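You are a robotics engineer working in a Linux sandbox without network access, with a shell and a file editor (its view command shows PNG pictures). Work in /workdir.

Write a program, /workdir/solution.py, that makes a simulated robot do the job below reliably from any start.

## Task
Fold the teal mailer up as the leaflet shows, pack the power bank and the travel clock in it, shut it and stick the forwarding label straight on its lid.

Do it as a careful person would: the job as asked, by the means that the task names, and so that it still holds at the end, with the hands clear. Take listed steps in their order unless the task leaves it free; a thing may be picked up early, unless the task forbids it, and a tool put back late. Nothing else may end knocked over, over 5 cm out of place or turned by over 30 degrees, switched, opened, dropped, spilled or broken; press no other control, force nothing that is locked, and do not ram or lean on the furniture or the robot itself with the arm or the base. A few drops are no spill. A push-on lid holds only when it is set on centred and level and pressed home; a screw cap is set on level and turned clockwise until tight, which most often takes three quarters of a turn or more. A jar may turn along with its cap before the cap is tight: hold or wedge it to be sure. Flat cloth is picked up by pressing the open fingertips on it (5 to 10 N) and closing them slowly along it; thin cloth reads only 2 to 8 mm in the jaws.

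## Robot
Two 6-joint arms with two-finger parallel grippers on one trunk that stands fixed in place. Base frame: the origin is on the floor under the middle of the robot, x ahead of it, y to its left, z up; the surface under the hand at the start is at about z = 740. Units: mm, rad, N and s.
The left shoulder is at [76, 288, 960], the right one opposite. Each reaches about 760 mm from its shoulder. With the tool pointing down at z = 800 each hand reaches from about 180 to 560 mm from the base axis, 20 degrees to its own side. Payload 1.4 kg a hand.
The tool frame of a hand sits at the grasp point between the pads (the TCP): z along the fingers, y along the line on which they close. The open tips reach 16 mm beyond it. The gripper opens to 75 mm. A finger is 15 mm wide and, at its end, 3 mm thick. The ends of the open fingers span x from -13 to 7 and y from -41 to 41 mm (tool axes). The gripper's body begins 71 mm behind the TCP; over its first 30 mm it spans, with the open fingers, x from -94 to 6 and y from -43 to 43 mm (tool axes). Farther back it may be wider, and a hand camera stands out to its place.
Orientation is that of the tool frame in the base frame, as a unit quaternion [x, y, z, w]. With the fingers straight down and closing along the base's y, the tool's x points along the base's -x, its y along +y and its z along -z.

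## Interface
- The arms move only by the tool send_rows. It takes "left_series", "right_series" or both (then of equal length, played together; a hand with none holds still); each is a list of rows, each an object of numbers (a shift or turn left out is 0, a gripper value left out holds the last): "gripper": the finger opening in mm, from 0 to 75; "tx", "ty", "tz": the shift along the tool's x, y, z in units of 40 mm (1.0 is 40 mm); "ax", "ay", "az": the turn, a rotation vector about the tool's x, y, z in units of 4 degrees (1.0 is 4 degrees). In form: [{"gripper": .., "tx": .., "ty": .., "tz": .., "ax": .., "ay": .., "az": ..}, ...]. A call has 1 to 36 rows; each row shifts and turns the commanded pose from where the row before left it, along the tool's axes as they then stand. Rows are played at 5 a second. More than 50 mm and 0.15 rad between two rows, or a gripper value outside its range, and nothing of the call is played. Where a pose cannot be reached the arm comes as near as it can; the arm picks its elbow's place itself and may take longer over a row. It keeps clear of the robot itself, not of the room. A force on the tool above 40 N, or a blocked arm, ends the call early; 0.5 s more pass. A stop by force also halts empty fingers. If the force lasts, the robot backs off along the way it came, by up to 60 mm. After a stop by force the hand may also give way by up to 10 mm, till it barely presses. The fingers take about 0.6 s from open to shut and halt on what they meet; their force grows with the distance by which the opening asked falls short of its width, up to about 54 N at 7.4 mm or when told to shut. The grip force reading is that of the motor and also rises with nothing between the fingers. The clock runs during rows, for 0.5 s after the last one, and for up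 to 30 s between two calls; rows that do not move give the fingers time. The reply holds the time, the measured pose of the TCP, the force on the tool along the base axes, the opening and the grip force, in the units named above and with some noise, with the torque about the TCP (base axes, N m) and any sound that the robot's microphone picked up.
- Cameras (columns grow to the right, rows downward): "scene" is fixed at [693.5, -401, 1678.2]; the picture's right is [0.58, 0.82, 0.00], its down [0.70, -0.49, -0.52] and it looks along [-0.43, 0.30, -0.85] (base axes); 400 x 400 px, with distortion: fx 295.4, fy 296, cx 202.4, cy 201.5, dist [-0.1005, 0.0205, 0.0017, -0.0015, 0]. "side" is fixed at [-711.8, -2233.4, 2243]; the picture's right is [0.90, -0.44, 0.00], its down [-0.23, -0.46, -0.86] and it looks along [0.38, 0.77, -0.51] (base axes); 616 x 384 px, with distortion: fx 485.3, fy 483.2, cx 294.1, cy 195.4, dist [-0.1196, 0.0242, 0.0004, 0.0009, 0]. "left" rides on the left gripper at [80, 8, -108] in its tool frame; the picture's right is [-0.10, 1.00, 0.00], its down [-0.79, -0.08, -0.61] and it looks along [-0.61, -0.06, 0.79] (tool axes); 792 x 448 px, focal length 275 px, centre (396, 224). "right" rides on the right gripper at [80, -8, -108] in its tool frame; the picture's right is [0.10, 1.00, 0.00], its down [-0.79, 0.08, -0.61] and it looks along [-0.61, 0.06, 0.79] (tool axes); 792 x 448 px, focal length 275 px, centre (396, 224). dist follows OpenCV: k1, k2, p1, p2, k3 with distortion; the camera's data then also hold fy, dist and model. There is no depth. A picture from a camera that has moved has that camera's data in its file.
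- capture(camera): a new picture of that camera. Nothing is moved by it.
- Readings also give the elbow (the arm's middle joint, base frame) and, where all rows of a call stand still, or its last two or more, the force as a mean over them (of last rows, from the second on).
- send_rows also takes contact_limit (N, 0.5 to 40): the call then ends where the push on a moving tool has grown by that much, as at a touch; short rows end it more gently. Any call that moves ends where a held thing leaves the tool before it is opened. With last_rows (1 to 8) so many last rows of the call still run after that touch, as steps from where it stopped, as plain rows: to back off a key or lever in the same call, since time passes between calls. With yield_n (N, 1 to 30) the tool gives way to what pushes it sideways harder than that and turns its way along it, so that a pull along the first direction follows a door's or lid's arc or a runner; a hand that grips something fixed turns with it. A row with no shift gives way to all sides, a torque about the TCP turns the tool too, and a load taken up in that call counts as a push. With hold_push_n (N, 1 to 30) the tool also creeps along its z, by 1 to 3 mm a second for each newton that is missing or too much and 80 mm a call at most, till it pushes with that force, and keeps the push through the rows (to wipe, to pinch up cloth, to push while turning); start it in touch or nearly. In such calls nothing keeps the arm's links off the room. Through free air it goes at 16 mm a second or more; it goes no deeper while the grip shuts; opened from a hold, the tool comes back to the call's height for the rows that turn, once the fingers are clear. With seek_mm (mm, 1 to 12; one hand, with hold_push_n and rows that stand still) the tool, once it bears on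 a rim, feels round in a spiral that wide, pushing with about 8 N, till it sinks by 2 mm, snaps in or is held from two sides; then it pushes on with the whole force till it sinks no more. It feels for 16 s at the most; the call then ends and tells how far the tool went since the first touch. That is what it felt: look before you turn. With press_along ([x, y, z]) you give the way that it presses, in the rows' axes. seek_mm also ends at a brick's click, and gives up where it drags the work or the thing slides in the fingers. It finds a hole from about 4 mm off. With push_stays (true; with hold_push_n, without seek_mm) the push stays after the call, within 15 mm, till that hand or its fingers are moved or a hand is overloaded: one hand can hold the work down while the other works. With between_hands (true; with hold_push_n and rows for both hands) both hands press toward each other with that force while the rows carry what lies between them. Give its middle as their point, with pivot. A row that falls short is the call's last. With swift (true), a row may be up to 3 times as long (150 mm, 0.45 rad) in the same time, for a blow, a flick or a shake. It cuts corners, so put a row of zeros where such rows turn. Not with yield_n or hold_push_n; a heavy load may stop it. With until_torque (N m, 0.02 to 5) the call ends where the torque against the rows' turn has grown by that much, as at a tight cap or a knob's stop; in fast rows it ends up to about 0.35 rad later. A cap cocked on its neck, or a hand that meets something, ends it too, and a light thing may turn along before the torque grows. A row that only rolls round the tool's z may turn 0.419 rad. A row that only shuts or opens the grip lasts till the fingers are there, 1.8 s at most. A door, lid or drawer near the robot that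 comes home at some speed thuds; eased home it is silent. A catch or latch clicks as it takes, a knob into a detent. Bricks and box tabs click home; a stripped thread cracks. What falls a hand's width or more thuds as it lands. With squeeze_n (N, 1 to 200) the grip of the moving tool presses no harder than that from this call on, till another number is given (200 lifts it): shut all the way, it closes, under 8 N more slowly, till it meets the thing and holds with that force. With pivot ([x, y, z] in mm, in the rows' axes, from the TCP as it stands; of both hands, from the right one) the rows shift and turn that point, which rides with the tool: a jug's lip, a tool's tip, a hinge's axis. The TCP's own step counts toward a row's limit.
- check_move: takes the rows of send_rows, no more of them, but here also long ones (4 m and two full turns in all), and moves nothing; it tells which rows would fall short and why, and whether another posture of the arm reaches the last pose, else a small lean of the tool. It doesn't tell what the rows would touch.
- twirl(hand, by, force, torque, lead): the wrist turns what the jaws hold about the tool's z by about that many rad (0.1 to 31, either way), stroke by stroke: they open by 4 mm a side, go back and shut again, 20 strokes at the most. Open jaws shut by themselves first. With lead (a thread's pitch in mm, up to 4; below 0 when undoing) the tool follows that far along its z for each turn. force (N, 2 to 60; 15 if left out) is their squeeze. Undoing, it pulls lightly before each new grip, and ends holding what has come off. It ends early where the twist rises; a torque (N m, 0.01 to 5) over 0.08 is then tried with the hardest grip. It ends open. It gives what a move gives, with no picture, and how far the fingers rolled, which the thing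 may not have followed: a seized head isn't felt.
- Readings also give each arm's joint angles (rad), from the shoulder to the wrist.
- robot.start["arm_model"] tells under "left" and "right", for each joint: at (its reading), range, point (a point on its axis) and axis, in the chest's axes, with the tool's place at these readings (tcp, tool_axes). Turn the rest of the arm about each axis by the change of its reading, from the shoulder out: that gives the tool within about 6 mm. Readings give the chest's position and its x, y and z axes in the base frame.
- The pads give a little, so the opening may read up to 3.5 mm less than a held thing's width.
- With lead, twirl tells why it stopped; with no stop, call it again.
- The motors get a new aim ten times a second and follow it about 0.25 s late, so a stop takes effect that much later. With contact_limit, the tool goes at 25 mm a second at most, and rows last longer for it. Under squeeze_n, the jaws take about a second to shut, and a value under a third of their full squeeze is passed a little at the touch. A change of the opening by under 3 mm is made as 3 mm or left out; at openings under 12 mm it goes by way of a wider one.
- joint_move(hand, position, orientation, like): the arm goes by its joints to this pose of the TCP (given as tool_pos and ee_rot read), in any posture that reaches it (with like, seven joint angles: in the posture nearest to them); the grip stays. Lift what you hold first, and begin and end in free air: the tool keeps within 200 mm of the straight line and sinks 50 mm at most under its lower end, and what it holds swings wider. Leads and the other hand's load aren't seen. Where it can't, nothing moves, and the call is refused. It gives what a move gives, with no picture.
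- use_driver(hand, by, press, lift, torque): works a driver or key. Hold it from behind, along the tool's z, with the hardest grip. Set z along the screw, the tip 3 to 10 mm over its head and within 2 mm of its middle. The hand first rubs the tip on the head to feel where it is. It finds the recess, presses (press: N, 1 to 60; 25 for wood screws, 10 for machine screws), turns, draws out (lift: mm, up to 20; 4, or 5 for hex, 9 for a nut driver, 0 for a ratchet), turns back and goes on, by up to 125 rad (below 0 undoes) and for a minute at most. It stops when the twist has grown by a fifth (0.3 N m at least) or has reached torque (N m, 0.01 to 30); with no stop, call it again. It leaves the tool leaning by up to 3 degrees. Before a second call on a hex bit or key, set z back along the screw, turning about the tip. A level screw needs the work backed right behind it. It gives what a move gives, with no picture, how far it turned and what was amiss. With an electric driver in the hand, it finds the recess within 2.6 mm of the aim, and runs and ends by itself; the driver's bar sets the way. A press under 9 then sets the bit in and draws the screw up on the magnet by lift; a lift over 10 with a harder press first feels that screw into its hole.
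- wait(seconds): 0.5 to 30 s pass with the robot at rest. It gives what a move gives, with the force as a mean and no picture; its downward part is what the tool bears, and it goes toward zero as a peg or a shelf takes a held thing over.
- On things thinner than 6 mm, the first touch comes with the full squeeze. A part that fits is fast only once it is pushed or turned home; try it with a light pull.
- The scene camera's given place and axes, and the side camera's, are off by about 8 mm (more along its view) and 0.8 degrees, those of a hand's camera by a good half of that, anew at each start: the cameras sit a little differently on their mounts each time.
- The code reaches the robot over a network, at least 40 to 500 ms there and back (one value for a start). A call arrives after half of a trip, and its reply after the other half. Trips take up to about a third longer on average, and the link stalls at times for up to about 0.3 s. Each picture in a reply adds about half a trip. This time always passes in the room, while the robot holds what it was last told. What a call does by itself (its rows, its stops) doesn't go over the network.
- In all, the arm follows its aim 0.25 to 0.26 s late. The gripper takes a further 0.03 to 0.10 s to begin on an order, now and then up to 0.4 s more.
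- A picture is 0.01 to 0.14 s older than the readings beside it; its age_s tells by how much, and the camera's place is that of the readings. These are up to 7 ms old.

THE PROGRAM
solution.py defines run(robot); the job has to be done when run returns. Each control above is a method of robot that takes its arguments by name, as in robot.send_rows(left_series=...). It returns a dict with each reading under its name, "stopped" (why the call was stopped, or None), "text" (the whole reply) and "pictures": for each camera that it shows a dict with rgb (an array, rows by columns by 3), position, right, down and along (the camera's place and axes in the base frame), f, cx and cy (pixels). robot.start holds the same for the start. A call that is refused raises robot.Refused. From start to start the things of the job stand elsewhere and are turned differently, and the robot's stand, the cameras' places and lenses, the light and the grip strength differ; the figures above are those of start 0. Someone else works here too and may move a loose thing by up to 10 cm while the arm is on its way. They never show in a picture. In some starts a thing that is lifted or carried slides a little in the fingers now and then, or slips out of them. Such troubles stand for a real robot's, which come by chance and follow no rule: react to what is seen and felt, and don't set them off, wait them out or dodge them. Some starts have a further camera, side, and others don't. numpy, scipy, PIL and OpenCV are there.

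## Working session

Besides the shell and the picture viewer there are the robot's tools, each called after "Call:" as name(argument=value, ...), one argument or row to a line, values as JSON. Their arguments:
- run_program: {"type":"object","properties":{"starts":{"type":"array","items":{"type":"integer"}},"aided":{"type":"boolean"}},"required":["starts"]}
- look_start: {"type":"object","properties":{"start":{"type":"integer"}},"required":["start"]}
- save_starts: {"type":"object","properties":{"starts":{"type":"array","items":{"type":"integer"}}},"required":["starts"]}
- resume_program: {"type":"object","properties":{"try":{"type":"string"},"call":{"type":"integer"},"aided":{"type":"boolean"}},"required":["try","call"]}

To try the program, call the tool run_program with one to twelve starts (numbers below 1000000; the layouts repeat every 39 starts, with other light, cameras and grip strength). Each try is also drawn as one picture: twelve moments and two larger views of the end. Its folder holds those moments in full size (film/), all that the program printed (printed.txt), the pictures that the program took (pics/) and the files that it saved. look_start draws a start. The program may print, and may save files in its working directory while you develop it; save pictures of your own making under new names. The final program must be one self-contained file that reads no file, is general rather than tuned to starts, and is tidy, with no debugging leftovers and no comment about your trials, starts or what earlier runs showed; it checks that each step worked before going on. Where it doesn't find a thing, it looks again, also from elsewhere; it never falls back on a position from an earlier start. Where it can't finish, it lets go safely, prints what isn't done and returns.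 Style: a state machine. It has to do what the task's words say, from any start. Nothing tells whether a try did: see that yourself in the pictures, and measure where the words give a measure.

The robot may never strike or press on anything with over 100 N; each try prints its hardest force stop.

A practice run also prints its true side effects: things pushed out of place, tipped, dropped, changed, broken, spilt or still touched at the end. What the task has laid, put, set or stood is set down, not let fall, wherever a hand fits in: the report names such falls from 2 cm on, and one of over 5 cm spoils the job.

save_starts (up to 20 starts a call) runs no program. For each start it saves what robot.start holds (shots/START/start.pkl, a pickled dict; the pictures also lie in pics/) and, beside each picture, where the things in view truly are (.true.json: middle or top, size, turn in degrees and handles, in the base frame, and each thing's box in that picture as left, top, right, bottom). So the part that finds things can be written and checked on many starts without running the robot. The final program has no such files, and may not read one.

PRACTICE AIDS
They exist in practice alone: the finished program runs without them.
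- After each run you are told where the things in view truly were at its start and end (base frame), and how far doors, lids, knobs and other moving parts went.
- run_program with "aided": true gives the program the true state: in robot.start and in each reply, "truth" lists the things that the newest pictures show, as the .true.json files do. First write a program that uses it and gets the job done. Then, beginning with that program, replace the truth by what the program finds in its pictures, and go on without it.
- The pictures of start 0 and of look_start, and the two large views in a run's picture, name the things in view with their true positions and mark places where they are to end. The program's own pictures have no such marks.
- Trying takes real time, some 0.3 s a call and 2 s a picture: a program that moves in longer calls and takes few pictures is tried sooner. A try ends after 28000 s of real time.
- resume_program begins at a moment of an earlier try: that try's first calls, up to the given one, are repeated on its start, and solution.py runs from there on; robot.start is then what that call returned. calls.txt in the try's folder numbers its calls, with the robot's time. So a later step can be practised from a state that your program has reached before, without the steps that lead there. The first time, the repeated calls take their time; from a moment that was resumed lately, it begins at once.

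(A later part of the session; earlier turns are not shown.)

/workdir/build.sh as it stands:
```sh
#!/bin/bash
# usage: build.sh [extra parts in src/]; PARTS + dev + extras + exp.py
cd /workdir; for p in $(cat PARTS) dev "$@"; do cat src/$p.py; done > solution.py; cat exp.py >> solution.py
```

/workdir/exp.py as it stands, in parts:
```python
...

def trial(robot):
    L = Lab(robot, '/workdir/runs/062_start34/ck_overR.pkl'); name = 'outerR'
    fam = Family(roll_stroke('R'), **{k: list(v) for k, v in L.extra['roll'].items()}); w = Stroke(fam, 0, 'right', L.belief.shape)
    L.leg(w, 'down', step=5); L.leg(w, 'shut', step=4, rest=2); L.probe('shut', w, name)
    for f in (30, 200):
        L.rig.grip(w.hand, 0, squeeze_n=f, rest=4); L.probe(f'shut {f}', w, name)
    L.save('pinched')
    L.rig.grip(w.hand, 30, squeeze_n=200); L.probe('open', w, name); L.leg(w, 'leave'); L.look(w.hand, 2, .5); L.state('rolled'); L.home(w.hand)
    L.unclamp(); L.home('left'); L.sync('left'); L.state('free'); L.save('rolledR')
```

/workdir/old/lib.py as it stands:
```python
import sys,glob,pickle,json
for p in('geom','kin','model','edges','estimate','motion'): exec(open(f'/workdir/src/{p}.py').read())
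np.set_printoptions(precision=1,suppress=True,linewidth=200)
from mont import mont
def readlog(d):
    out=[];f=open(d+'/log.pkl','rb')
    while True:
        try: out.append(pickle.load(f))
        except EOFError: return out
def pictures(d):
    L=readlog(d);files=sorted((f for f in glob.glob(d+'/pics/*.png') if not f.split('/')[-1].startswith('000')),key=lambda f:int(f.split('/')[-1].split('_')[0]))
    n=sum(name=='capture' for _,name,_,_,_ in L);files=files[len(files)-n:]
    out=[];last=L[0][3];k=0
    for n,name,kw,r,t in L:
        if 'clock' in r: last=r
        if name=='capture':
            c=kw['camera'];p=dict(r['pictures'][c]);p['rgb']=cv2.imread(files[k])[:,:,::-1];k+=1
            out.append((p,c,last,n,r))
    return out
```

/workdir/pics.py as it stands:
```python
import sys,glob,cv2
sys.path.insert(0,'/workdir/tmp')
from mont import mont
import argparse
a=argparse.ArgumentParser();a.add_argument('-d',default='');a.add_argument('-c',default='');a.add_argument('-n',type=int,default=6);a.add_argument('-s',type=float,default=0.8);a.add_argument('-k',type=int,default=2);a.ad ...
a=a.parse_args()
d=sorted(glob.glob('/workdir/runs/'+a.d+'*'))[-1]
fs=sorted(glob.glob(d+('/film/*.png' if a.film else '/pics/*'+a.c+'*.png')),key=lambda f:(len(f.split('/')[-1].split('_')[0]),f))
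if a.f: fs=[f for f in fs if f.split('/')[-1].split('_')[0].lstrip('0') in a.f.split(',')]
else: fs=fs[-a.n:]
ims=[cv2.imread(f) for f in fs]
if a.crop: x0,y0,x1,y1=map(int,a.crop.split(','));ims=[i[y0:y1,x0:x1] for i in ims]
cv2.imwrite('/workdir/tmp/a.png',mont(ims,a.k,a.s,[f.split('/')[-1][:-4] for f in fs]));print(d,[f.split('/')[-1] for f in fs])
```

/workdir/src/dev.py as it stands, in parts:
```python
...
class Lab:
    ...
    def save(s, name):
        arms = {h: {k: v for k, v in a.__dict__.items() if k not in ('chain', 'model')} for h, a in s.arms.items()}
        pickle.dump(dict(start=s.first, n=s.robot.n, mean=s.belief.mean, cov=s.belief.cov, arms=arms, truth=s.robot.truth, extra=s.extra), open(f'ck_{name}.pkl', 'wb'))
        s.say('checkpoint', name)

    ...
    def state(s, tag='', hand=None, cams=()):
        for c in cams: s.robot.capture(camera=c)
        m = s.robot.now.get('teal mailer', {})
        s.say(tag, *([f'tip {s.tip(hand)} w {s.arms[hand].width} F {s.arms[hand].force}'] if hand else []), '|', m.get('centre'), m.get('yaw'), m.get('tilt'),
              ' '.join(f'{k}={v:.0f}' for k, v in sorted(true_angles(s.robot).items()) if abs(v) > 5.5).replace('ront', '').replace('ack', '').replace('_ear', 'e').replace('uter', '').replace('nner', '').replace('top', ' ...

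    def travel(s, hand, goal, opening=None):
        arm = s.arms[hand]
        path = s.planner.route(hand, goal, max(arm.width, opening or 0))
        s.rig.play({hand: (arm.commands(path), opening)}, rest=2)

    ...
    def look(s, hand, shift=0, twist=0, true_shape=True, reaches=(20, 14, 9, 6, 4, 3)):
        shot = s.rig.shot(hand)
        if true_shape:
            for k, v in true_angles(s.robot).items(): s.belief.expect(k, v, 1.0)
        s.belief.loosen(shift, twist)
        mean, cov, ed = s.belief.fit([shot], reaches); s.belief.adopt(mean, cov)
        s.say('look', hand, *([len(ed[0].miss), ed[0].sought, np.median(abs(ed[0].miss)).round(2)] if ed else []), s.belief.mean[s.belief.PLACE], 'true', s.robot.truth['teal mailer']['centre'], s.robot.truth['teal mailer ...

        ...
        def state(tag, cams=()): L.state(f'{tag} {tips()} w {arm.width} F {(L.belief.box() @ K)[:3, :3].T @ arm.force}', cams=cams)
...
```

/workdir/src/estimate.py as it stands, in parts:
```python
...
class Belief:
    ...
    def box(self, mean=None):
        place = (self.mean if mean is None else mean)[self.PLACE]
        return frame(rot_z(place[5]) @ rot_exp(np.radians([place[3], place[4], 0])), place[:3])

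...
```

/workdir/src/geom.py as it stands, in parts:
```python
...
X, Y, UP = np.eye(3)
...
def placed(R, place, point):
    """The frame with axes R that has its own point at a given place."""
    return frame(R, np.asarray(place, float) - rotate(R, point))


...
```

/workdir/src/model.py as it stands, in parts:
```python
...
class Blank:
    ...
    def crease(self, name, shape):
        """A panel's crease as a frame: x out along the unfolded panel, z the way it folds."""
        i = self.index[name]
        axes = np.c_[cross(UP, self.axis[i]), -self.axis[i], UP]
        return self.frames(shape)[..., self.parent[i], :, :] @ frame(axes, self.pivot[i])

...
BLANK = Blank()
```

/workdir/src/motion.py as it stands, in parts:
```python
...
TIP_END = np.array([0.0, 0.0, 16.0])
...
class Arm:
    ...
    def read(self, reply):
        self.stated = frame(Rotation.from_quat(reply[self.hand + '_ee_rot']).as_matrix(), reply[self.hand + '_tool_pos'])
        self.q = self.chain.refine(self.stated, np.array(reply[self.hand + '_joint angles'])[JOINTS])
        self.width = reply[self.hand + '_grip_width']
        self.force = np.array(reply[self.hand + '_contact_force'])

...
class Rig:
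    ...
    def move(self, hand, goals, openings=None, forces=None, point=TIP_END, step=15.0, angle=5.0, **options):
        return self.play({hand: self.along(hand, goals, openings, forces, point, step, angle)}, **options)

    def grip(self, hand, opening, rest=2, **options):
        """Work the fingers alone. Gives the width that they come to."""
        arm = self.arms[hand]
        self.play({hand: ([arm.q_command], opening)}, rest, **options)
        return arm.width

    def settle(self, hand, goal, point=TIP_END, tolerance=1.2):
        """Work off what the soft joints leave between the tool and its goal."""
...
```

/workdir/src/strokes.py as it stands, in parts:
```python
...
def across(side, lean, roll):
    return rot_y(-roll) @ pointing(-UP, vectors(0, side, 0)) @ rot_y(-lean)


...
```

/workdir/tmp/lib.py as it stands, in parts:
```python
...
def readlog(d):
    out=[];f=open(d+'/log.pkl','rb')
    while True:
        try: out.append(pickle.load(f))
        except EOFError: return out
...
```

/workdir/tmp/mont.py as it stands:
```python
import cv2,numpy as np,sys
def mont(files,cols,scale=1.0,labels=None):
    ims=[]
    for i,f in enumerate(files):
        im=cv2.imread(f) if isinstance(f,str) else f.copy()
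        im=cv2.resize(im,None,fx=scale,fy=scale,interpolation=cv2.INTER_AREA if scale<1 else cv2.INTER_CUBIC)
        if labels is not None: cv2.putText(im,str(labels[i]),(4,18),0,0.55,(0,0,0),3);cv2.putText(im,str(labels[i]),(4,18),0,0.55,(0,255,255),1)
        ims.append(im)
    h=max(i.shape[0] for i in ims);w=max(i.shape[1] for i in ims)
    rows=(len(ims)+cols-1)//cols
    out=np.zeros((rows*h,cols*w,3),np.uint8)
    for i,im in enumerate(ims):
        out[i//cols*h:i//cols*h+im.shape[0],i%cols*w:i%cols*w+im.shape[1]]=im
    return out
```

```bash
cd /workdir; cat src/dev.py; cat last.sh; cat dry.py; cat tmp/lib.py tmp/lay.py
```

```text
import pickle, time, sys, os, warnings
warnings.filterwarnings('ignore', category=RuntimeWarning)
np.set_printoptions(precision=1, suppress=True, linewidth=200)
DEV = open('dev.txt', 'w')

class Log:
    def __init__(s, robot):
        s.robot = robot; s.start = robot.start; s.Refused = robot.Refused; s.n = 0; s.truth = {}
        s.f = open('log.pkl', 'wb'); s.dump('start', {}, robot.start)
    def dump(s, name, kw, r):
        r = dict(r); r['pictures'] = {c: {k: v for k, v in p.items() if k != 'rgb'} for c, p in r.get('pictures', {}).items()}
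        s.now = {t['name']: t for t in r.get('truth', [])}; s.truth.update(s.now)
        pickle.dump((s.n, name, kw, r, time.time()), s.f); s.f.flush()
        for l in r.get('text', '').split('\n'):
            if 'short' in l or 'stopped' in l or 'sound' in l or 'hear' in l or 'click' in l: print('   !!', s.n, l, file=DEV, flush=True)
    def __getattr__(s, name):
        def call(**kw):
            s.n += 1
            r = getattr(s.robot, name)(**kw); s.dump(name, kw, r); return r
        return call

SHORT = {'teal mailer ' + k: v for k, v in {'front wall': 'front', 'back wall': 'back', 'lid': 'lid', 'tuck flap': 'tuck', **{f'{a} {b}': c + d for a, d in (('left', 'L'), ('right', 'R')) for b, c in (('front ear', 'front_ear'), ('back ear', 'back_ear'), ('lid wing', 'wing'), ('outer wall', 'outer'), ('wall top', 'top'), ('inner wall', 'inner'))}}.items()}
def true_angles(log): return {SHORT[n]: t['now'] for n, t in log.now.items() if n in SHORT}
HOME = {'left': [230, 330, 960], 'right': [230, -330, 960]}


class Lab:
    def __init__(s, robot, resume=None):
        s.robot = Log(robot)
        st = pickle.load(open(resume, 'rb')) if resume else None
        if st: s.robot.start = st['start']; s.robot.n = st['n']
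        s.first = {k: v for k, v in s.robot.start.items() if k != 'pictures'}
        s.rig = Rig(s.robot); s.arms = s.rig.arms
        s.belief = Belief({h: s.arms[h].model for h in HANDS}); s.planner = Planner(s.arms, s.belief); s.extra = {}
        if st:
            s.belief.adopt(st['mean'], st['cov']); s.robot.truth.update(st['truth']); s.extra = st.get('extra', {})
            for h in HANDS: s.arms[h].__dict__.update(st['arms'][h])
        s.place_things()

    def place_things(s):
        for n in ('power bank', 'travel clock', 'forwarding label'):
            t = s.robot.truth.get(n)
            if t and n == 'forwarding label': s.planner.blocks['feeder'] = Block(frame(rot_z(t['yaw'] + 90), t['centre']) @ frame(None, (36, 0, -37)), (72, 61, 39))
            elif t: s.planner.blocks[n] = Block(frame(rot_z(t['yaw']), t['centre']), np.array(t['size']) / 2)

    def say(s, *a):
        print(s.robot.n, *a, file=DEV, flush=True)

    def save(s, name):
        arms = {h: {k: v for k, v in a.__dict__.items() if k not in ('chain', 'model')} for h, a in s.arms.items()}
        pickle.dump(dict(start=s.first, n=s.robot.n, mean=s.belief.mean, cov=s.belief.cov, arms=arms, truth=s.robot.truth, extra=s.extra), open(f'ck_{name}.pkl', 'wb'))
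        s.say('checkpoint', name)

    def tip(s, hand, point=TIP_END):
        return apply(inverse(s.belief.box()) @ s.arms[hand].tool, point)

    def state(s, tag='', hand=None, cams=()):
        for c in cams: s.robot.capture(camera=c)
        m = s.robot.now.get('teal mailer', {})
        s.say(tag, *([f'tip {s.tip(hand)} w {s.arms[hand].width} F {s.arms[hand].force}'] if hand else []), '|', m.get('centre'), m.get('yaw'), m.get('tilt'),
              ' '.join(f'{k}={v:.0f}' for k, v in sorted(true_angles(s.robot).items()) if abs(v) > 5.5).replace('ront', '').replace('ack', '').replace('_ear', 'e').replace('uter', '').replace('nner', '').replace('top', 't'))

    def travel(s, hand, goal, opening=None):
        arm = s.arms[hand]
        path = s.planner.route(hand, goal, max(arm.width, opening or 0))
        s.rig.play({hand: (arm.commands(path), opening)}, rest=2)

    def home(s, *hands):
        for h in hands or HANDS: s.travel(h, frame(DOWN, HOME[h]), WIDE)

    def leg(s, stroke, name, part=slice(None), openings=None, **kw):
        leg, box = stroke.legs[name], s.belief.box()
        return s.rig.move(stroke.hand, box @ leg.poses[part], leg.openings[part] if openings is None else openings, rotate(box[:3, :3], leg.forces[part]), leg.point, **kw)

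    def look(s, hand, shift=0, twist=0, true_shape=True, reaches=(20, 14, 9, 6, 4, 3)):
        shot = s.rig.shot(hand)
        if true_shape:
            for k, v in true_angles(s.robot).items(): s.belief.expect(k, v, 1.0)
        s.belief.loosen(shift, twist)
        mean, cov, ed = s.belief.fit([shot], reaches); s.belief.adopt(mean, cov)
        s.say('look', hand, *([len(ed[0].miss), ed[0].sought, np.median(abs(ed[0].miss)).round(2)] if ed else []), s.belief.mean[s.belief.PLACE], 'true', s.robot.truth['teal mailer']['centre'], s.robot.truth['teal mailer']['yaw'])

    def true_shape(s, cam='scene'):
        s.robot.capture(camera=cam)
        for k, v in true_angles(s.robot).items(): s.belief.expect(k, v, 1.0)

    def calibrate(s, count=6):
        m = s.robot.truth['teal mailer']; c = np.array(m['centre']); rng = np.random.default_rng(2)
        s.belief.put(c[0], c[1], m['yaw'], 15, 3)
        s.home()
        shots = {h: [] for h in HANDS}
        for h in HANDS:
            arm, sg = s.arms[h], SIDE[h]
            while len(shots[h]) < count:
                p = c + [rng.uniform(-130, 100), sg*rng.uniform(-40, 200), 0]; p[2] = rng.uniform(800, 900)
                R = rot_z(-sg*rng.uniform(-40, 110)) @ rot_y(rng.uniform(-30, 25)) @ rot_x(rng.uniform(-35, 35)) @ DOWN
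                cam = p + R @ [80, 0, -108]; v = R @ unit([-.45, 0, .89])
                hit = cam + v*(740-cam[2])/v[2]
                if v[2] > -0.4 or np.linalg.norm(hit-c) > 130 or p[0] < 280 or (p[2] < 860 and p[1] > 170): continue
                if arm.model.solve(frame(R, p))[1] < 8: continue
                s.travel(h, frame(R, p), WIDE); s.rig.grip(h, WIDE); shots[h].append(s.rig.shot(h))
            s.home(h)
            s.say(h, 'tips', s.belief.see_fingertips(h, shots[h][0].view, fingertip_pixels([x.view for x in shots[h]])))
        for i in range(count):
            for h in HANDS:
                mean, cov, ed = s.belief.fit([shots[h][i]], (30, 20, 14, 9, 6, 4, 3) if i < 3 else (9, 6, 4, 3)); s.belief.adopt(mean, cov)
        s.say('calibrated', s.belief.mean[s.belief.PLACE])

    def choose(s, *families, **kw):
        t = time.time(); found = s.planner.strokes(families, s.belief.box(), s.belief.shape, **kw)
        if not found: raise Setback('no stroke')
        s.say('chose', found[0].hand, {k: round(float(v[0])) for k, v in found[0].values.items()}, 'margin', round(found[0].margin), f'{time.time() - t:.1f}s')
        return found[0]

    def pair(s, works, holds):
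        t = time.time(); w, h, score = s.planner.pair(works, holds, s.belief.box(), s.belief.shape)
        if w is None: raise Setback('no pair')
        s.say('pair', w.hand, {k: round(float(v[0])) for k, v in w.values.items()}, round(w.margin), 'hold', {k: round(float(v[0])) for k, v in h.values.items()}, round(h.margin), 'score', round(score), f'{time.time() - t:.1f}s')
        return w, h

    def hold(s, st):
        near = st.legs['near']; s.travel(st.hand, s.belief.box() @ near.poses[0], near.openings[0])
        s.leg(st, 'near', part=slice(1, 2), rest=1); s.leg(st, 'press', rest=1)

    def unhold(s, st):
        leg, box = st.legs['press'], s.belief.box()
        s.rig.move(st.hand, box @ np.r_[leg.poses[::-1], st.legs['near'].poses[::-1]], None, np.r_[leg.forces[::-1], np.zeros((2, 3))], leg.point)

    def probe(s, tag, st, name):
        leg = next(iter(st.legs.values())); arm = s.arms[st.hand]; s.robot.capture(camera=s.extra.get('cam', st.hand))
        K = s.belief.box() @ BLANK.crease(name, s.belief.shape); p = apply(inverse(K) @ arm.tool, leg.point)
        s.state(f'{tag} tip {p} r {np.hypot(p[0], p[2]):.0f} a {np.degrees(np.arctan2(p[2], p[0])):.0f} w {arm.width} F {K[:3, :3].T @ arm.force}')

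    def pinch(L, name, roll, leans, alongs, push=14, squeeze=8, gap=5, hands=HANDS):
        st = L.choose(Family(pinch_stroke(name, push, None, gap, 0.15), side=(1, -1), lean=leans, roll=[roll], along=alongs), hands=hands); h = st.hand; arm = L.arms[h]
        side = st.values['side'][0]; lean = st.values['lean'][0]; K = BLANK.crease(name, L.belief.shape)
        def tips(): return ' '.join(str(apply(inverse(L.belief.box() @ K) @ arm.tool, fingertip(lean, s * side * arm.width / 2))) for s in (-1, 1))
        def state(tag, cams=()): L.state(f'{tag} {tips()} w {arm.width} F {(L.belief.box() @ K)[:3, :3].T @ arm.force}', cams=cams)
        near = st.legs['near']; L.travel(h, L.belief.box() @ near.poses[0], WIDE); L.look(h, 1, .3)
        L.leg(st, 'near', part=slice(1, 2), rest=2); L.rig.settle(h, L.belief.box() @ near.poses[1], near.point)
        L.leg(st, 'press', rest=2)
        L.leg(st, 'shut', openings=54, squeeze_n=squeeze, rest=3); state('shut')
        try:
            L.leg(st, 'roll', part=slice(0, 3), openings=54, angle=7); state('top', [h])
            L.leg(st, 'roll', part=slice(3, 5), openings=54, angle=7); state('back', [h])
            L.leg(st, 'open', rest=2)
        except Setback as e: L.say(e); L.rig.grip(h, WIDE)
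        L.leg(st, 'leave', squeeze_n=200); L.look(h, 2, .5); state('done')
        return h

    def bite(L, w, name):
        near = w.legs['near']; L.travel(w.hand, L.belief.box() @ near.poses[0], near.openings[0]); L.look(w.hand, 2, .5); w.reshape(L.belief.shape); near = w.legs['near']
        L.leg(w, 'near', part=slice(1, 2), rest=2); L.rig.settle(w.hand, L.belief.box() @ near.poses[1], near.point)
        L.leg(w, 'in', step=6, rest=1); L.probe('in', w, name)
        L.leg(w, 'shut', rest=3); L.probe('shut', w, name)

    def sync(L, hand):
        """place from truth, refined by a look"""
        L.true_shape(); m = L.robot.truth['teal mailer']; off = L.extra.setdefault('off', np.zeros(3))
        if L.robot.now: L.belief.put(m['centre'][0] + off[0], m['centre'][1] + off[1], m['yaw'] + off[2], 4, 1.5)
        L.look(hand)

    def fold(L, w, name, iron=True):
        L.leg(w, 'over', step=10); L.probe('over', w, name)
        if iron:
            L.leg(w, 'iron', rest=3); L.probe('iron', w, name)
            for _ in range(3): L.robot.wait(seconds=5); L.probe('dwell', w, name)
        L.leg(w, 'back', step=8, rest=2); L.probe('back', w, name)
        L.rig.grip(w.hand, 36); L.leg(w, 'leave'); L.belief.expect(name, 88, 3); L.sync(w.hand); L.state('folded')

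    def poke(L, w, name):
        near = w.legs['near']; L.travel(w.hand, L.belief.box() @ near.poses[0], 0); L.look(w.hand, 2, .5); w.reshape(L.belief.shape); near = w.legs['near']
        L.leg(w, 'near', part=slice(1, 2), rest=2); L.rig.settle(w.hand, L.belief.box() @ near.poses[1], near.point)
        L.leg(w, 'over', part=slice(0, 7), step=8); L.follow(w, 'over', name, part=slice(7, 9))
        L.leg(w, 'back', step=8)
        L.leg(w, 'leave'); L.belief.expect(name, 84, 3); L.look(w.hand, 2, .5); L.state('poked')

    def follow(L, w, name, tag, offset=None, tolerance=4, most=22, part=slice(None)):
        leg, box, arm = w.legs[name], L.belief.box(), L.arms[w.hand]; offset = np.zeros(3) if offset is None else offset
        for pose, opening, force in list(zip(box @ leg.poses, leg.openings, rotate(box[:3, :3], leg.forces)))[part]:
            for _ in range(3):
                L.rig.move(w.hand, frame(None, offset) @ pose, opening, force, leg.point, step=8)
                error = apply(pose, leg.point) - apply(arm.tool, leg.point)
                offset = offset + 0.8 * error; offset *= min(1, most / np.linalg.norm(offset))
                if np.linalg.norm(error) < tolerance: break
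            L.probe(f'{name} e {box[:3, :3].T @ error} o {box[:3, :3].T @ offset}', w, tag)
        return offset

    def nudge(L, w):
        near = w.legs['near']; L.travel(w.hand, L.belief.box() @ near.poses[0], 0); L.leg(w, 'near', part=slice(1, 2)); L.leg(w, 'push', step=8, rest=2); L.state('pushed', cams=['scene'])
        L.leg(w, 'leave', step=6); L.belief.expect('back', 87, 2); L.true_shape(); L.state('nudged')

    def tilt(L, s, deg):
        p = np.array([-s * FLOOR_X, 0, 0]); h = L.extra['holder']
        goal = L.belief.box() @ placed(rot_y(-s * deg), p, p) @ L.extra['grip']
        L.rig.move(h, goal, step=6, angle=3, rest=2); L.rig.settle(h, goal); L.state('tilted', h, ['scene'])

    def drag(L, w, x, y, yaw):
        """carry the box by the flap just bitten"""
        p = L.belief.mean[L.belief.PLACE]; a = p[[0, 1, 5]].copy(); b = np.array([x, y, a[2] + wrap(yaw - a[2])]); grip = w.legs['shut'].poses[-1]; goals = []
        for t in np.linspace(0, 1, 7)[1:]:
            p[[0, 1, 5]] = a + t * (b - a); goals.append(L.belief.box() @ grip)
        L.rig.move(w.hand, goals, step=12, angle=4, rest=2); L.rig.settle(w.hand, goals[-1]); L.state('dragged', w.hand, ['scene'])

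    def clamp(L, st):
        near = st.legs['near']; h = st.hand; L.travel(h, L.belief.box() @ near.poses[0], near.openings[0]); L.look(h, 2, .5); st.reshape(L.belief.shape); near = st.legs['near']
        L.leg(st, 'near', part=slice(1, 2), rest=1); L.leg(st, 'in', rest=2); L.rig.settle(h, L.belief.box() @ st.legs['in'].poses[-1])
        L.rig.grip(h, 0, rest=3); L.extra['grip'] = inverse(L.belief.box()) @ L.arms[h].tool; L.extra['holder'] = h; L.state('clamped', h, [h])

    def shift(L, x=None, y=None, yaw=None, lift=0, press=0):
        h = L.extra['holder']; p = L.belief.mean[L.belief.PLACE]
        if x is not None: p[0], p[1], p[5] = x, y, yaw
        i = L.belief.PLACE.start
        for k, v, sp in ((2, 741.4 + lift, 4 if lift else .05), (3, 0, 3 if lift else .02), (4, 0, 3 if lift else .02)): L.belief.reset(i + k, v, sp)
        goal = L.belief.box() @ L.extra['grip']
        L.rig.move(h, goal, step=12, angle=4, rest=2)
        if press: L.rig.move(h, [goal] * 3, forces=np.array([.4, .8, 1])[:, None] * press * -UP, rest=2)
        else: L.rig.settle(h, goal)
        L.state('shifted', h, ['scene'])

    def upright(L, deg, press=7):
        K = BLANK.crease('front', L.belief.shape); d = deg - L.belief.angle('front')
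        L.extra['grip'] = K @ frame(rot_y(-d)) @ inverse(K) @ L.extra['grip']; L.belief.expect('front', deg, 1)
        L.rig.move(L.extra['holder'], L.belief.box() @ L.extra['grip'], forces=-press * UP, angle=3, rest=2); L.state('upright', L.extra['holder'], ['scene'])

    def unclamp(L):
        h = L.extra['holder']; L.rig.move(h, L.belief.box() @ L.extra['grip'], rest=1); L.rig.grip(h, 30); L.rig.move(h, L.arms[h].tool @ frame(None, (0, 0, -65))); L.sync(h)

    def carry(L, x, y, yaw, hands=HANDS, keep=False, sides=(1, -1), alongs=(-40, 0, 40), leans=(-15, 0, 15, 30)):
        fam = Family(clamp_stroke('front'), side=sides, lean=leans, along=alongs); target = frame(rot_z(yaw), (x, y, 741.4)); best = None
        for st in L.planner.strokes([fam], L.belief.box(), L.belief.shape, hands, count=20):
            a = st.score; L.planner.rate(st, target)
            if best is None or min(a, st.score) > best[0]: best = min(a, st.score), st
        L.say('carry', best[1].hand, best[1].values, best[0]); L.clamp(best[1]); L.shift(x, y, yaw)
        if not keep: L.unclamp()
        return best[1].hand


def run(robot):
    import traceback
    try: trial(robot)
    except Exception: print(''.join(l for l in traceback.format_exc().splitlines(True) if not l.strip().startswith(('~', '^')))[-900:], file=DEV, flush=True)
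#!/bin/bash
cd /workdir/runs; d=$(ls -d [0-9]* | tail -1); echo $d; cat $d/dev.txt | cut -c1-${1:-260} | tail -${2:-80}
"""Kinematic dry run of solution.py: catches crashes and unreachable poses."""
import sys,os,pickle,runpy,numpy as np
os.makedirs('/workdir/tmp/dry',exist_ok=True);os.chdir('/workdir/tmp/dry')
S=runpy.run_path('/workdir/solution.py');G=S['run'].__globals__
Rotation=G['Rotation'];N=sys.argv[1] if len(sys.argv)>1 else '3'
class Fake:
    class Refused(Exception):pass
    def __init__(s):
        s.start=pickle.load(open(f'/workdir/shots/{N}/start.pkl','rb'));s.arms=None
        import json
        s.start['truth']=json.load(open(f'/workdir/shots/{N}/pics/000_scene.true.json'))['things'];s.pics=s.start['pictures']
    def link(s):
        if s.arms is None:
            import gc
            rig=[o for o in gc.get_objects() if type(o).__name__=='Rig'][0]
            s.rig=rig;s.arms=rig.arms;s.q={h:a.q.copy() for h,a in s.arms.items()};s.w={h:a.width for h,a in s.arms.items()};s.clock=0
    def reply(s):
        r=dict(s.start);r['pictures']={};r['stopped']=None;r['text']='';r['clock']=s.clock;r['truth']=[]
        for h,a in s.arms.items():
            T=a.chain.forward(s.q[h])[0];r[h+'_tool_pos']=T[:3,3];r[h+'_ee_rot']=Rotation.from_matrix(T[:3,:3]).as_quat()
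            r[h+'_joint angles']=np.insert(s.q[h],2,0);r[h+'_grip_width']=s.w[h]
        return r
    def send_rows(s,**kw):
        s.link()
        for h,a in s.arms.items():
            rows=kw.get(h+'_series')
            if not rows:continue
            assert len(rows)<=36
            for r in rows:
                assert 40*np.linalg.norm([r.get(k,0) for k in('tx','ty','tz')])<=50 and np.radians(4*np.linalg.norm([r.get(k,0) for k in('ax','ay','az')]))<=.15
                if 'gripper' in r: s.w[h]=max(r['gripper'],2)
            s.q[h]=a.q_command-np.clip(a.q_command-s.q[h],-a.FRICTION,a.FRICTION);n=len(rows)
        s.clock+=.7+.2*n
        return s.reply()
    def wait(s,seconds): s.link();s.clock+=seconds;return s.reply()
    def check_move(s,**kw): return {'text':''}
    def capture(s,camera):
        s.link();p=dict(s.pics[camera]);p['rgb']=np.zeros_like(p['rgb'])
        if camera in s.arms:
            a=s.arms[camera];C=a.chain.forward(s.q[camera])[0]@a.model.mount
            p.update(position=C[:3,3],right=C[:3,0],down=C[:3,1],along=C[:3,2])
        return {'pictures':{camera:p},'truth':[],'text':''}
f=Fake()
try: S['run'](f);print('dry done, clock',round(getattr(f,'clock',0)))
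finally: os.system('grep -e chose -e pair -e Error -e Setback -e line dev.txt')
import sys,glob,pickle,json,os
PARTS=open('/workdir/PARTS').read().split()
for p in PARTS: exec(compile(open(f'/workdir/src/{p}.py').read(),p+'.py','exec'))
np.set_printoptions(precision=1,suppress=True,linewidth=200)
from mont import mont
def readlog(d):
    out=[];f=open(d+'/log.pkl','rb')
    while True:
        try: out.append(pickle.load(f))
        except EOFError: return out
def pictures(d):
    L=readlog(d);files=sorted((f for f in glob.glob(d+'/pics/*.png') if not f.split('/')[-1].startswith('000')),key=lambda f:int(f.split('/')[-1].split('_')[0]))
    n=sum(name=='capture' for _,name,_,_,_ in L);files=files[len(files)-n:]
    out=[];last=L[0][3];k=0
    for n,name,kw,r,t in L:
        if 'clock' in r: last=r
        if name=='capture':
            c=kw['camera'];p=dict(r['pictures'][c]);p['rgb']=cv2.imread(files[k])[:,:,::-1];k+=1
            out.append((p,c,last,n,r))
    return out
from lib import *
import time
st=pickle.load(open('/workdir/shots/3/start.pkl','rb'));A={h:Arm(h,st) for h in HANDS}
B=Belief({h:A[h].model for h in HANDS});P=Planner(A,B)
FLAT=np.zeros(BLANK.count)
def box(x,y,yaw): return frame(rot_z(yaw),(x,y,TABLE_Z+CARD/2))
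def show(s): return s.hand[0]+' '+' '.join(f'{k}={v[0]:.0f}' for k,v in s.values.items())+f' m={s.margin:.0f} s={s.score:.0f}'
def nm(i): return 'tip' if i%18<7 and i<36 else 'fin' if i<36 else 'palm' if i<48 else 'cyl' if i<53 else 'cam' if i<60 else 'wrist' if i<65 else 'arm'
def explain(s,bx):
    arm=A[s.hand]
    for n,leg in s.legs.items():
        q,spare=arm.model.solve(bx@leg.poses,exact=False);balls=Bulk.centres(arm.model.links(q),leg.openings)
        card=BLANK.gaps(bx@BLANK.frames(leg.shape),balls)-Bulk.RADII+Bulk.AT_WORK;card[:,leg.touches,:Bulk.FINGERS]=np.inf
        room=P.room_gaps(balls)+Bulk.AT_WORK;i=np.unravel_index(card.argmin(),card.shape);j=np.unravel_index(room.argmin(),room.shape)
        print(f'  {n}: spare {spare.min():.0f}@{spare.argmin()} q{np.degrees(q[spare.argmin()]).round()} card {card.min():.0f}@{i[0]} {BLANK.names[i[1]]} {nm(i[2])} room {room.min():.0f}@{j[0]} {nm(j[1])} body {P.body_gap(balls).min():.0f}')
def best(fam,bx,shape,hands=HANDS,limit=300):
    out=[]
    cost,poses=fam.poses(shape)
    for h in hands:
        spare=A[h].model.solve(bx@poses,exact=False)[1].min(1);bound=np.minimum(spare,14)-cost
        for r in np.argsort(-bound)[:limit]:
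            if out and max(o.score for o in out)>=bound[r]: break
            s=Stroke(fam,r,h,shape);P.rate(s,bx);out.append(s)
    return max(out,key=lambda s:s.score)
```

```bash
cd /workdir
./last.sh 220 20; cd tmp; python3 -c "
from lib import *
L=readlog('/workdir/runs/063_start34')
for n,name,kw,r,t in L[1:12]:
    print(n,name,[l for l in r.get('text','').split('\n') if not l.startswith(('left_','right_','chest','clock'))][:5], [k for k in r if 'sound' in k])
print(L[-1][3]['truth'][:3])
"; cd ..; python3 pics.py -n 4
```

```text
063_start34
   !! 356 stopped in row 4 (right hand): the held thing left the tool; the commanded pose is now the measured one
358 shut tip [-6.3  0.3 15.6] r 17 a 112 w 16.0 F [-3.5  2.6  0.3] | [427.0, 19.0, 741.0] -91.0 0 b=87 beL=82 beR=90 f=89 feL=93 feR=90 iR=97 oR=90 tR=74
360 shut 30 tip [-2.6  1.  16. ] r 16 a 99 w 8.6 F [-3.1  2.4 -0.8] | [427.0, 19.0, 742.0] -91.0 0 b=86 beL=82 beR=90 f=89 feL=93 feR=90 iR=110 oR=90 tR=70
362 shut 200 tip [-2.5  0.9 16. ] r 16 a 99 w 8.6 F [-3.4  3.  -0.8] | [427.0, 19.0, 742.0] -91.0 0 b=86 beL=82 beR=90 f=89 feL=93 feR=90 iR=110 oR=90 tR=70
362 checkpoint pinched
364 open tip [-1.9  1.2 16.2] r 16 a 97 w 29.6 F [-3.8  2.7 -0.8] | [427.0, 19.0, 742.0] -91.0 0 b=86 beL=82 beR=90 f=89 feL=93 feR=90 iR=107 oR=90 tR=70
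366 look right 235 372 0.39 [423.9  21.4 741.4   0.    0.  -91.3] true [427.0, 18.0, 742.0] -91.0
366 rolled | [427.0, 18.0, 742.0] -91.0 0 b=86 beL=82 beR=90 f=89 feL=93 feR=90 iR=106 oR=90 tR=70
372 look left 205 293 0.32 [423.2  18.8 741.4   0.    0.  -91.2] true [426.0, 19.0, 741.0] -91.0
375 look left 340 475 0.35 [422.1  20.  741.4   0.    0.  -91.3] true [426.0, 19.0, 741.0] -91.0
375 free | [426.0, 19.0, 741.0] -91.0 0 beL=82 feL=93 feR=90 iR=106 oR=90 tR=70
375 checkpoint rolledR
355 send_rows ["right joints allow a turn about the tool's z of: [1.396, -1.222]"] []
356 send_rows ["right joints allow a turn about the tool's z of: [1.396, -1.047]", 'stopped in row 4 (right hand): the held thing left the tool; the commanded pose is now the measured one'] []
357 send_rows ["left joints allow a turn about the tool's z of: [1.047, -3.142]", "right joints allow a turn about the tool's z of: [1.396, -2.618]"] []
358 capture ['taken'] []
359 send_rows ["right joints allow a turn about the tool's z of: [1.396, -2.618]"] []
360 capture ['taken'] []
361 send_rows ["right joints allow a turn about the tool's z of: [1.396, -2.618]"] []
362 capture ['taken'] []
363 send_rows ["right joints allow a turn about the tool's z of: [1.396, -2.618]"] []
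364 capture ['taken'] []
365 send_rows ["right joints allow a turn about the tool's z of: [1.396, -2.793]"] []
[{'name': 'teal mailer', 'centre': [426.0, 19.0, 741.0], 'size': [176.0, 113.0, 3.0], 'yaw': -91.0, 'tilt': 0, 'foot_top_z': [740.0, 743.0]}, {'name': 'power bank', 'centre': [588.0, -297.0, 748.0], 'size': [46.0, 88.0, 17.0], 'yaw': -177.0, 'tilt': 0, 'foot_top_z': [740.0, 757.0]}, {'name': 'teal mailer inside', 'top': [430.0, 19.0, 743.0], 'size': [132.0, 86.0], 'yaw': -91.0}]
/workdir/runs/063_start34 ['427_scene.png', '428_left.png', '430_scene.png', '431_left.png']
```

View /workdir/tmp/a.png

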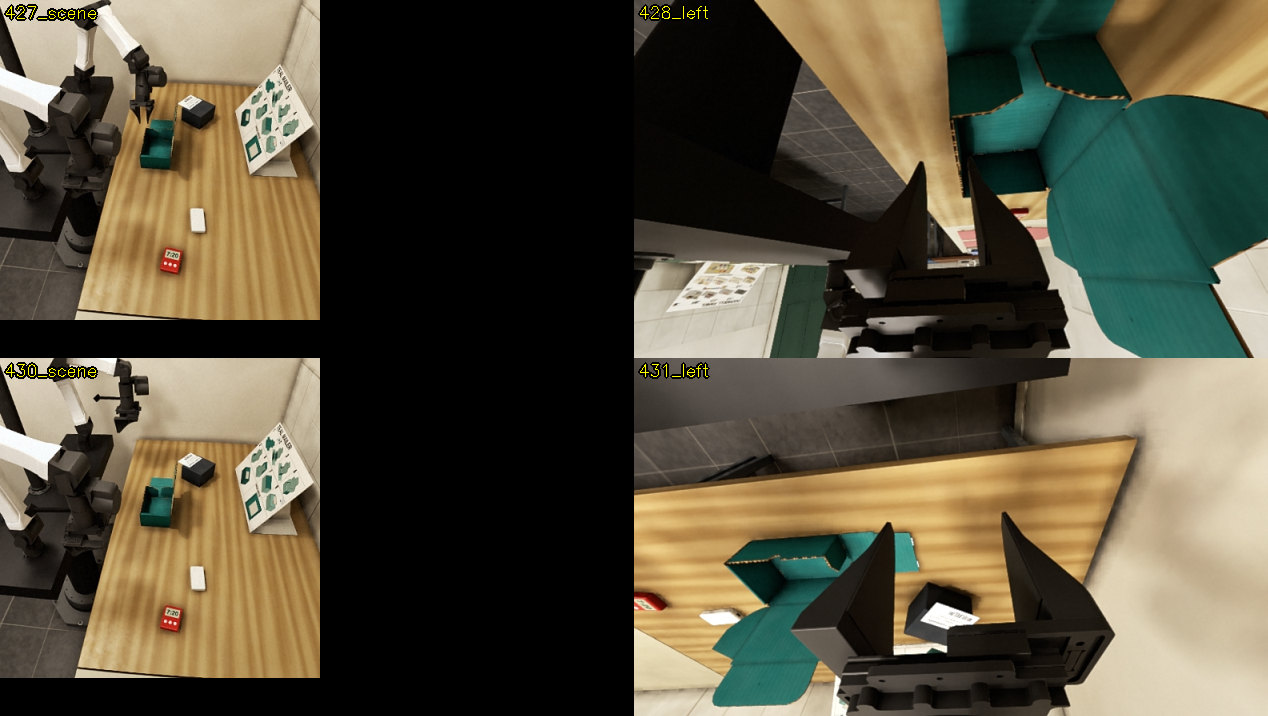

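```bash
cd /workdir/tmp; python3 -c "
from lib import *
L=readlog('/workdir/runs/063_start34')
for t in L[-1][3]['truth']: print(t)
print(L[3][3].keys())
"; tail -30 /workdir/runs/063_start34/printed.txt; ls /workdir/runs/063_start34
```

```text
{'name': 'teal mailer', 'centre': [426.0, 19.0, 741.0], 'size': [176.0, 113.0, 3.0], 'yaw': -91.0, 'tilt': 0, 'foot_top_z': [740.0, 743.0]}
{'name': 'power bank', 'centre': [588.0, -297.0, 748.0], 'size': [46.0, 88.0, 17.0], 'yaw': -177.0, 'tilt': 0, 'foot_top_z': [740.0, 757.0]}
{'name': 'teal mailer inside', 'top': [430.0, 19.0, 743.0], 'size': [132.0, 86.0], 'yaw': -91.0}
{'name': 'travel clock', 'centre': [507.0, -442.0, 749.0], 'size': [54.0, 72.0, 18.0], 'yaw': -10.0, 'tilt': 0, 'foot_top_z': [740.0, 758.0]}
{'name': 'forwarding label', 'centre': [557.0, 295.0, 815.0], 'size': [100.0, 70.0, 0.0], 'yaw': -127.0, 'tilt': 0, 'foot_top_z': [815.0, 816.0]}
{'name': 'teal mailer left inner wall', 'centre': [430.0, 208.0, 743.0], 'handles': [[431.0, 231.0, 744.0]], 'moves': 'turns', 'axis': [1.0, -0.02, 0.0], 'pivot': [429.0, 177.0, 742.0], 'now': 0.4, 'shut_open': [90.0, 0.0]}
{'name': 'teal mailer left wall top', 'centre': [429.0, 173.0, 742.0], 'moves': 'turns', 'axis': [1.0, -0.02, 0.0], 'pivot': [429.0, 170.0, 742.0], 'now': 0.7, 'shut_open': [90.0, 0.0]}
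{'name': 'teal mailer left front ear', 'centre': [396.0, 103.0, 772.0], 'handles': [[415.0, 102.0, 769.0]], 'moves': 'turns', 'axis': [0.02, 0.0, -1.0], 'pivot': [371.0, 105.0, 774.0], 'now': 92.8, 'shut_open': [90.0, 0.0]}
{'name': 'teal mailer left lid wing', 'centre': [492.0, 118.0, 860.0], 'handles': [[493.0, 140.0, 871.0]], 'moves': 'turns', 'axis': [0.06, 0.0, 1.0], 'pivot': [492.0, 94.0, 858.0], 'now': 0.8, 'shut_open': [90.0, 0.0]}
{'name': 'teal mailer left outer wall', 'centre': [429.0, 139.0, 742.0], 'moves': 'turns', 'axis': [1.0, -0.02, 0.0], 'pivot': [428.0, 107.0, 741.0], 'now': 0.5, 'shut_open': [90.0, 0.0]}
{'name': 'teal mailer right wall top', 'centre': [424.0, -67.0, 806.0], 'moves': 'turns', 'axis': [-1.0, 0.02, 0.0], 'pivot': [424.0, -70.0, 805.0], 'now': 69.8, 'shut_open': [90.0, 0.0]}
{'name': 'teal mailer right front ear', 'centre': [392.0, -66.0, 772.0], 'handles': [[412.0, -66.0, 769.0]], 'moves': 'turns', 'axis': [-0.02, 0.0, 1.0], 'pivot': [367.0, -65.0, 774.0], 'now': 89.5, 'shut_open': [90.0, 0.0]}
{'name': 'teal mailer right lid wing', 'centre': [487.0, -83.0, 860.0], 'handles': [[487.0, -106.0, 871.0]], 'moves': 'turns', 'axis': [-0.06, 0.0, -1.0], 'pivot': [488.0, -60.0, 858.0], 'now': 1.4, 'shut_open': [90.0, 0.0]}
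{'name': 'teal mailer left back ear', 'centre': [462.0, 106.0, 773.0], 'handles': [[442.0, 110.0, 771.0]], 'moves': 'turns', 'axis': [0.07, 0.0, 1.0], 'pivot': [487.0, 102.0, 774.0], 'now': 81.6, 'shut_open': [90.0, 0.0]}
{'name': 'teal mailer right outer wall', 'centre': [424.0, -70.0, 773.0], 'moves': 'turns', 'axis': [-1.0, 0.02, 0.0], 'pivot': [424.0, -70.0, 741.0], 'now': 89.6, 'shut_open': [90.0, 0.0]}
{'name': 'teal mailer right inner wall', 'centre': [425.0, -61.0, 776.0], 'handles': [[425.0, -59.0, 753.0]], 'moves': 'turns', 'axis': [-1.0, 0.02, 0.0], 'pivot': [424.0, -64.0, 807.0], 'now': 106.1, 'shut_open': [90.0, 0.0]}
dict_keys(['stopped', 'text', 'clock', 'left_tool_pos', 'left_ee_rot', 'left_contact_force', 'left_torque', 'left_grip_width', 'left_gripper_force', 'left_joint angles', 'left_elbow', 'right_tool_pos', 'right_ee_rot', 'right_contact_force', 'right_torque', 'right_grip_width', 'right_gripper_force', 'right_joint angles', 'right_elbow', "left joints allow a turn about the tool's z of", "right joints allow a turn about the tool's z of", 'chest position', 'chest axes', 'truth', 'pictures'])
calls.txt
ck_pinched.pkl
ck_rolledR.pkl
dev.txt
film
film.png
log.pkl
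pics
printed.txt
solution.py
```

```bash
cd /workdir; python3 - <<'E'
s=open('exp.py').read()
s=s[:s.index('def trial')]+'''def trial(robot):
    L = Lab(robot, '/workdir/runs/063_start34/ck_rolledR.pkl'); h = 'right'; arm = L.arms[h]
    L.rig.grip(h, 0, squeeze_n=200)
    for x, y in ((82, 0), (82, 25)):
        R = BLANK.crease('outerR', L.belief.shape)[:3, :3] @ across(-1, 5, 0)
        def at(z): return L.belief.box() @ placed(R, (x, y, z), TIP_END)
        L.travel(h, at(110), 0); L.look(h, 2, .5); L.rig.move(h, at(72), rest=2); L.rig.settle(h, at(72)); L.state('above', h, [h])
        for f in (8, 16, 24, 32):
            L.rig.move(h, [at(66)] * 2, forces=-f * UP, rest=3); L.state(f'press {f}', h, [h, 'scene'])
        L.rig.move(h, [at(66), at(100)], rest=2); L.state('off', h, [h, 'scene'])
    L.save('pressed')
'''
open('exp.py','w').write(s)
E
./build.sh; python3 dry.py 34
```

```text
dry done, clock 46
```

Call:
resume_program(
  try="063_start34",
  call=375,
  aided=true,
)

```text
start 34: the program ran to its end; ended at 816 s after 37 calls; force stops 1, the hardest at 40 N; side effects: parcel right dust is still touched; picture: runs/064_start34/film.png
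truly, at the start (base frame, mm): teal mailer middle [417.0, -26.0, 741.0], turned -120.0 degrees; power bank middle [588.0, -297.0, 748.0], turned -177.0 degrees; teal mailer inside top [420.0, -28.0, 743.0], turned -120.0 degrees; travel clock middle [507.0, -442.0, 749.0], turned -10.0 degrees; forwarding label middle [557.0, 295.0, 815.0], turned -127.0 degrees; teal mailer right inner wall middle [323.0, -190.0, 741.0], turned to 0.0 degrees (shut 90.0, open 0.0); teal mailer right wall top middle [340.0, -161.0, 741.0], turned to -0.0 degrees (shut 90.0, open 0.0); teal mailer right outer wall middle [357.0, -130.0, 741.0], turned to -0.0 degrees (shut 90.0, open 0.0); teal mailer right front ear middle [287.0, -78.0, 741.0], turned to -0.0 degrees (shut 90.0, open 0.0); teal mailer front wall middle [341.0, 17.0, 741.0], turned to 0.0 degrees (shut 90.0, open 0.0); teal mailer right back ear middle [437.0, -165.0, 741.0], turned to -0.0 degrees (shut 90.0, open 0.0); teal mailer left front ear middle [396.0, 112.0, 741.0], turned to -0.0 degrees (shut 90.0, open 0.0); teal mailer left outer wall middle [477.0, 78.0, 741.0], turned to -0.0 degrees (shut 90.0, open 0.0); teal mailer back wall middle [493.0, -70.0, 741.0], turned to -0.0 degrees (shut 90.0, open 0.0); teal mailer right lid wing middle [519.0, -200.0, 741.0], turned to 0.0 degrees (shut 90.0, open 0.0); teal mailer left wall top middle [494.0, 108.0, 741.0], turned to -0.0 degrees (shut 90.0, open 0.0)
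truly, at the end (base frame, mm): teal mailer middle [416.0, 99.0, 772.0], turned -99.0 degrees; power bank middle [588.0, -297.0, 748.0], turned -177.0 degrees; teal mailer inside top [420.0, 99.0, 772.0], turned -99.0 degrees; travel clock middle [507.0, -442.0, 749.0], turned -10.0 degrees; forwarding label middle [557.0, 295.0, 815.0], turned -127.0 degrees; teal mailer right wall top middle [416.0, -40.0, 806.0], turned to 49.7 degrees (shut 90.0, open 0.0); teal mailer right outer wall middle [408.0, -14.0, 786.0], turned to 40.9 degrees (shut 90.0, open 0.0); teal mailer right inner wall middle [430.0, -16.0, 825.0], turned to 55.9 degrees (shut 90.0, open 0.0); teal mailer right front ear middle [390.0, 17.0, 812.0], turned to 91.0 degrees (shut 90.0, open 0.0); teal mailer right lid wing middle [545.0, -24.0, 808.0], turned to -1.9 degrees (shut 90.0, open 0.0); teal mailer back wall middle [490.0, 88.0, 763.0], turned to 65.1 degrees (shut 90.0, open 0.0); teal mailer front wall middle [382.0, 103.0, 827.0], turned to 88.7 degrees (shut 90.0, open 0.0); teal mailer lid middle [559.0, 75.0, 812.0], turned to -0.8 degrees (shut 90.0, open 0.0); teal mailer tuck flap middle [601.0, 67.0, 872.0], turned to 59.6 degrees (shut 90.0, open 0.0); teal mailer left front ear middle [416.0, 183.0, 818.0], turned to 92.3 degrees (shut 90.0, open 0.0); teal mailer left inner wall middle [445.0, 286.0, 779.0], turned to 0.3 degrees (shut 90.0, open 0.0)
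truly, parts that move: teal mailer right inner wall turns from 90 (shut) to 0 (open) degrees: 0 at the start, 0 to 110.5 on the way, 55.9 at the end; teal mailer right wall top turns from 90 (shut) to 0 (open) degrees: -0 at the start, -0 to 98.1 on the way, 49.7 at the end; teal mailer right outer wall turns from 90 (shut) to 0 (open) degrees: -0 at the start, -0 to 90.4 on the way, 40.9 at the end; teal mailer right front ear turns from 90 (shut) to 0 (open) degrees: -0 at the start, -0 to 92.4 on the way, 91 at the end; teal mailer front wall turns from 90 (shut) to 0 (open) degrees: 0 at the start, 0 to 89.2 on the way, 88.7 at the end; teal mailer right back ear turns from 90 (shut) to 0 (open) degrees: -0 at the start, -0 to 94.9 on the way, 82.8 at the end; teal mailer left front ear turns from 90 (shut) to 0 (open) degrees: -0 at the start, -0 to 92.8 on the way, 92.3 at the end; teal mailer left outer wall turns from 90 (shut) to 0 (open) degrees: -0 at the start, -0 to 0.7 on the way, 0.3 at the end
```

```bash
cd /workdir; ./last.sh 220 30
```

```text
064_start34
378 look right 250 341 0.48 [429.9  27.  741.4  -0.    0.  -85.7] true [433.0, 29.0, 741.0] -85.0
383 above tip [ 89.  -10.8  68.2] w 0.0 F [ 0.2 -0.3 -2.5] | [433.0, 36.0, 741.0] -82.0 0 b=82 beL=82 f=89 feL=93 feR=90 iR=106 oR=90 tR=70
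386 press 8 tip [85.5 -2.5 59.3] w 0.0 F [-3.1 -2.4  3.8] | [433.0, 36.0, 745.0] -81.0 3 b=82 beL=82 f=89 feL=93 feR=90 iR=105 oR=90 tR=70
389 press 16 tip [84.3  6.  53.6] w 0.0 F [-2.2 -2.6  8.1] | [434.0, 36.0, 748.0] -81.0 6 b=80 beL=82 f=89 feL=93 feR=90 iR=64 oR=90 tR=56 tuck=9
392 press 24 tip [84.8 10.3 49.9] w 0.0 F [-1.5 -2.2  8. ] | [434.0, 37.0, 747.0] -81.0 6 b=76 beR=95 f=89 feL=93 feR=90 iR=64 lid=8 oR=90 tR=54 tuck=12
395 press 32 tip [102.4 -12.9  -3.1] w 0.0 F [ 1.7 -1.6  7.4] | [425.0, 57.0, 749.0] -94.0 7 b=59 beL=81 f=89 feL=92 feR=91 iR=56 oR=80 tR=47 tuck=109
398 off tip [84.7  1.6 93.2] w 0.0 F [ 0.6  1.7 -3.2] | [413.0, 76.0, 741.0] -95.0 0 b=67 beL=81 beR=83 f=89 feR=91 iR=56 oR=52 tR=47 tuck=59
400 look right 9 296 0.25 [432.2  31.  741.4   0.    0.  -85.8] true [413.0, 76.0, 741.0] -95.0
405 above tip [84.7 25.4 71.6] w 0.0 F [ 1.4  0.  -0.3] | [412.0, 78.0, 745.0] -94.0 4 b=66 beL=81 beR=83 f=89 iR=56 oR=51 tR=47 tuck=60
408 press 8 tip [92.2 10.7 34.4] w 0.0 F [-2.8 -2.1  2.4] | [414.0, 92.0, 758.0] -98.0 17 b=65 beL=81 f=89 feL=92 feR=91 iR=56 oR=41 tR=49 tuck=60
411 press 16 tip [95.9  4.4 14.4] w 0.0 F [ 0.7  0.  -0.5] | [417.0, 92.0, 766.0] -98.0 25 b=65 beL=81 f=89 feL=92 feR=91 iR=56 oR=41 tR=49 tuck=60
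   !! 412 stopped in row 4 (right hand): the force on the tool passed its limit at 40 N (the readings are from after the stop); the commanded pose is now the measured one
Traceback (most recent call last):
  File "solution.py", line 1530, in run
    try: trial(robot)
  File "solution.py", line 1569, in trial
    L.rig.move(h, [at(66)] * 2, forces=-f * UP, rest=3); L.state(f'press {f}', h, [h, 'scene'])
  File "solution.py", line 870, in move
    return self.play({hand: self.along(hand, goals, openings, forces, point, step, angle)}, **options)
  File "solution.py", line 853, in play
    raise Setback(f"a move ended early: {reply['stopped'] or 'it fell short'}")
<run_path>.Setback: a move ended early: stopped in row 4 (right hand): the force on the tool passed its limit at 40 N (the readings are from after the stop); the commanded pose is now the measured one
```

```bash
cd /workdir; python3 pics.py -d runs/064_start34 -s -n 6 2>&1 | tail -1; cat pics.py | head -40
```

```text
pics.py: error: argument -s: expected one argument
import sys,glob,cv2
sys.path.insert(0,'/workdir/tmp')
from mont import mont
import argparse
a=argparse.ArgumentParser();a.add_argument('-d',default='');a.add_argument('-c',default='');a.add_argument('-n',type=int,default=6);a.add_argument('-s',type=float,default=0.8);a.add_argument('-k',type=int,default=2);a.add_argument('-f',default='');a.add_argument('--crop',default='');a.add_argument('--film',action='store_true')
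a=a.parse_args()
d=sorted(glob.glob('/workdir/runs/'+a.d+'*'))[-1]
fs=sorted(glob.glob(d+('/film/*.png' if a.film else '/pics/*'+a.c+'*.png')),key=lambda f:(len(f.split('/')[-1].split('_')[0]),f))
if a.f: fs=[f for f in fs if f.split('/')[-1].split('_')[0].lstrip('0') in a.f.split(',')]
else: fs=fs[-a.n:]
ims=[cv2.imread(f) for f in fs]
if a.crop: x0,y0,x1,y1=map(int,a.crop.split(','));ims=[i[y0:y1,x0:x1] for i in ims]
cv2.imwrite('/workdir/tmp/a.png',mont(ims,a.k,a.s,[f.split('/')[-1][:-4] for f in fs]));print(d,[f.split('/')[-1] for f in fs])
```

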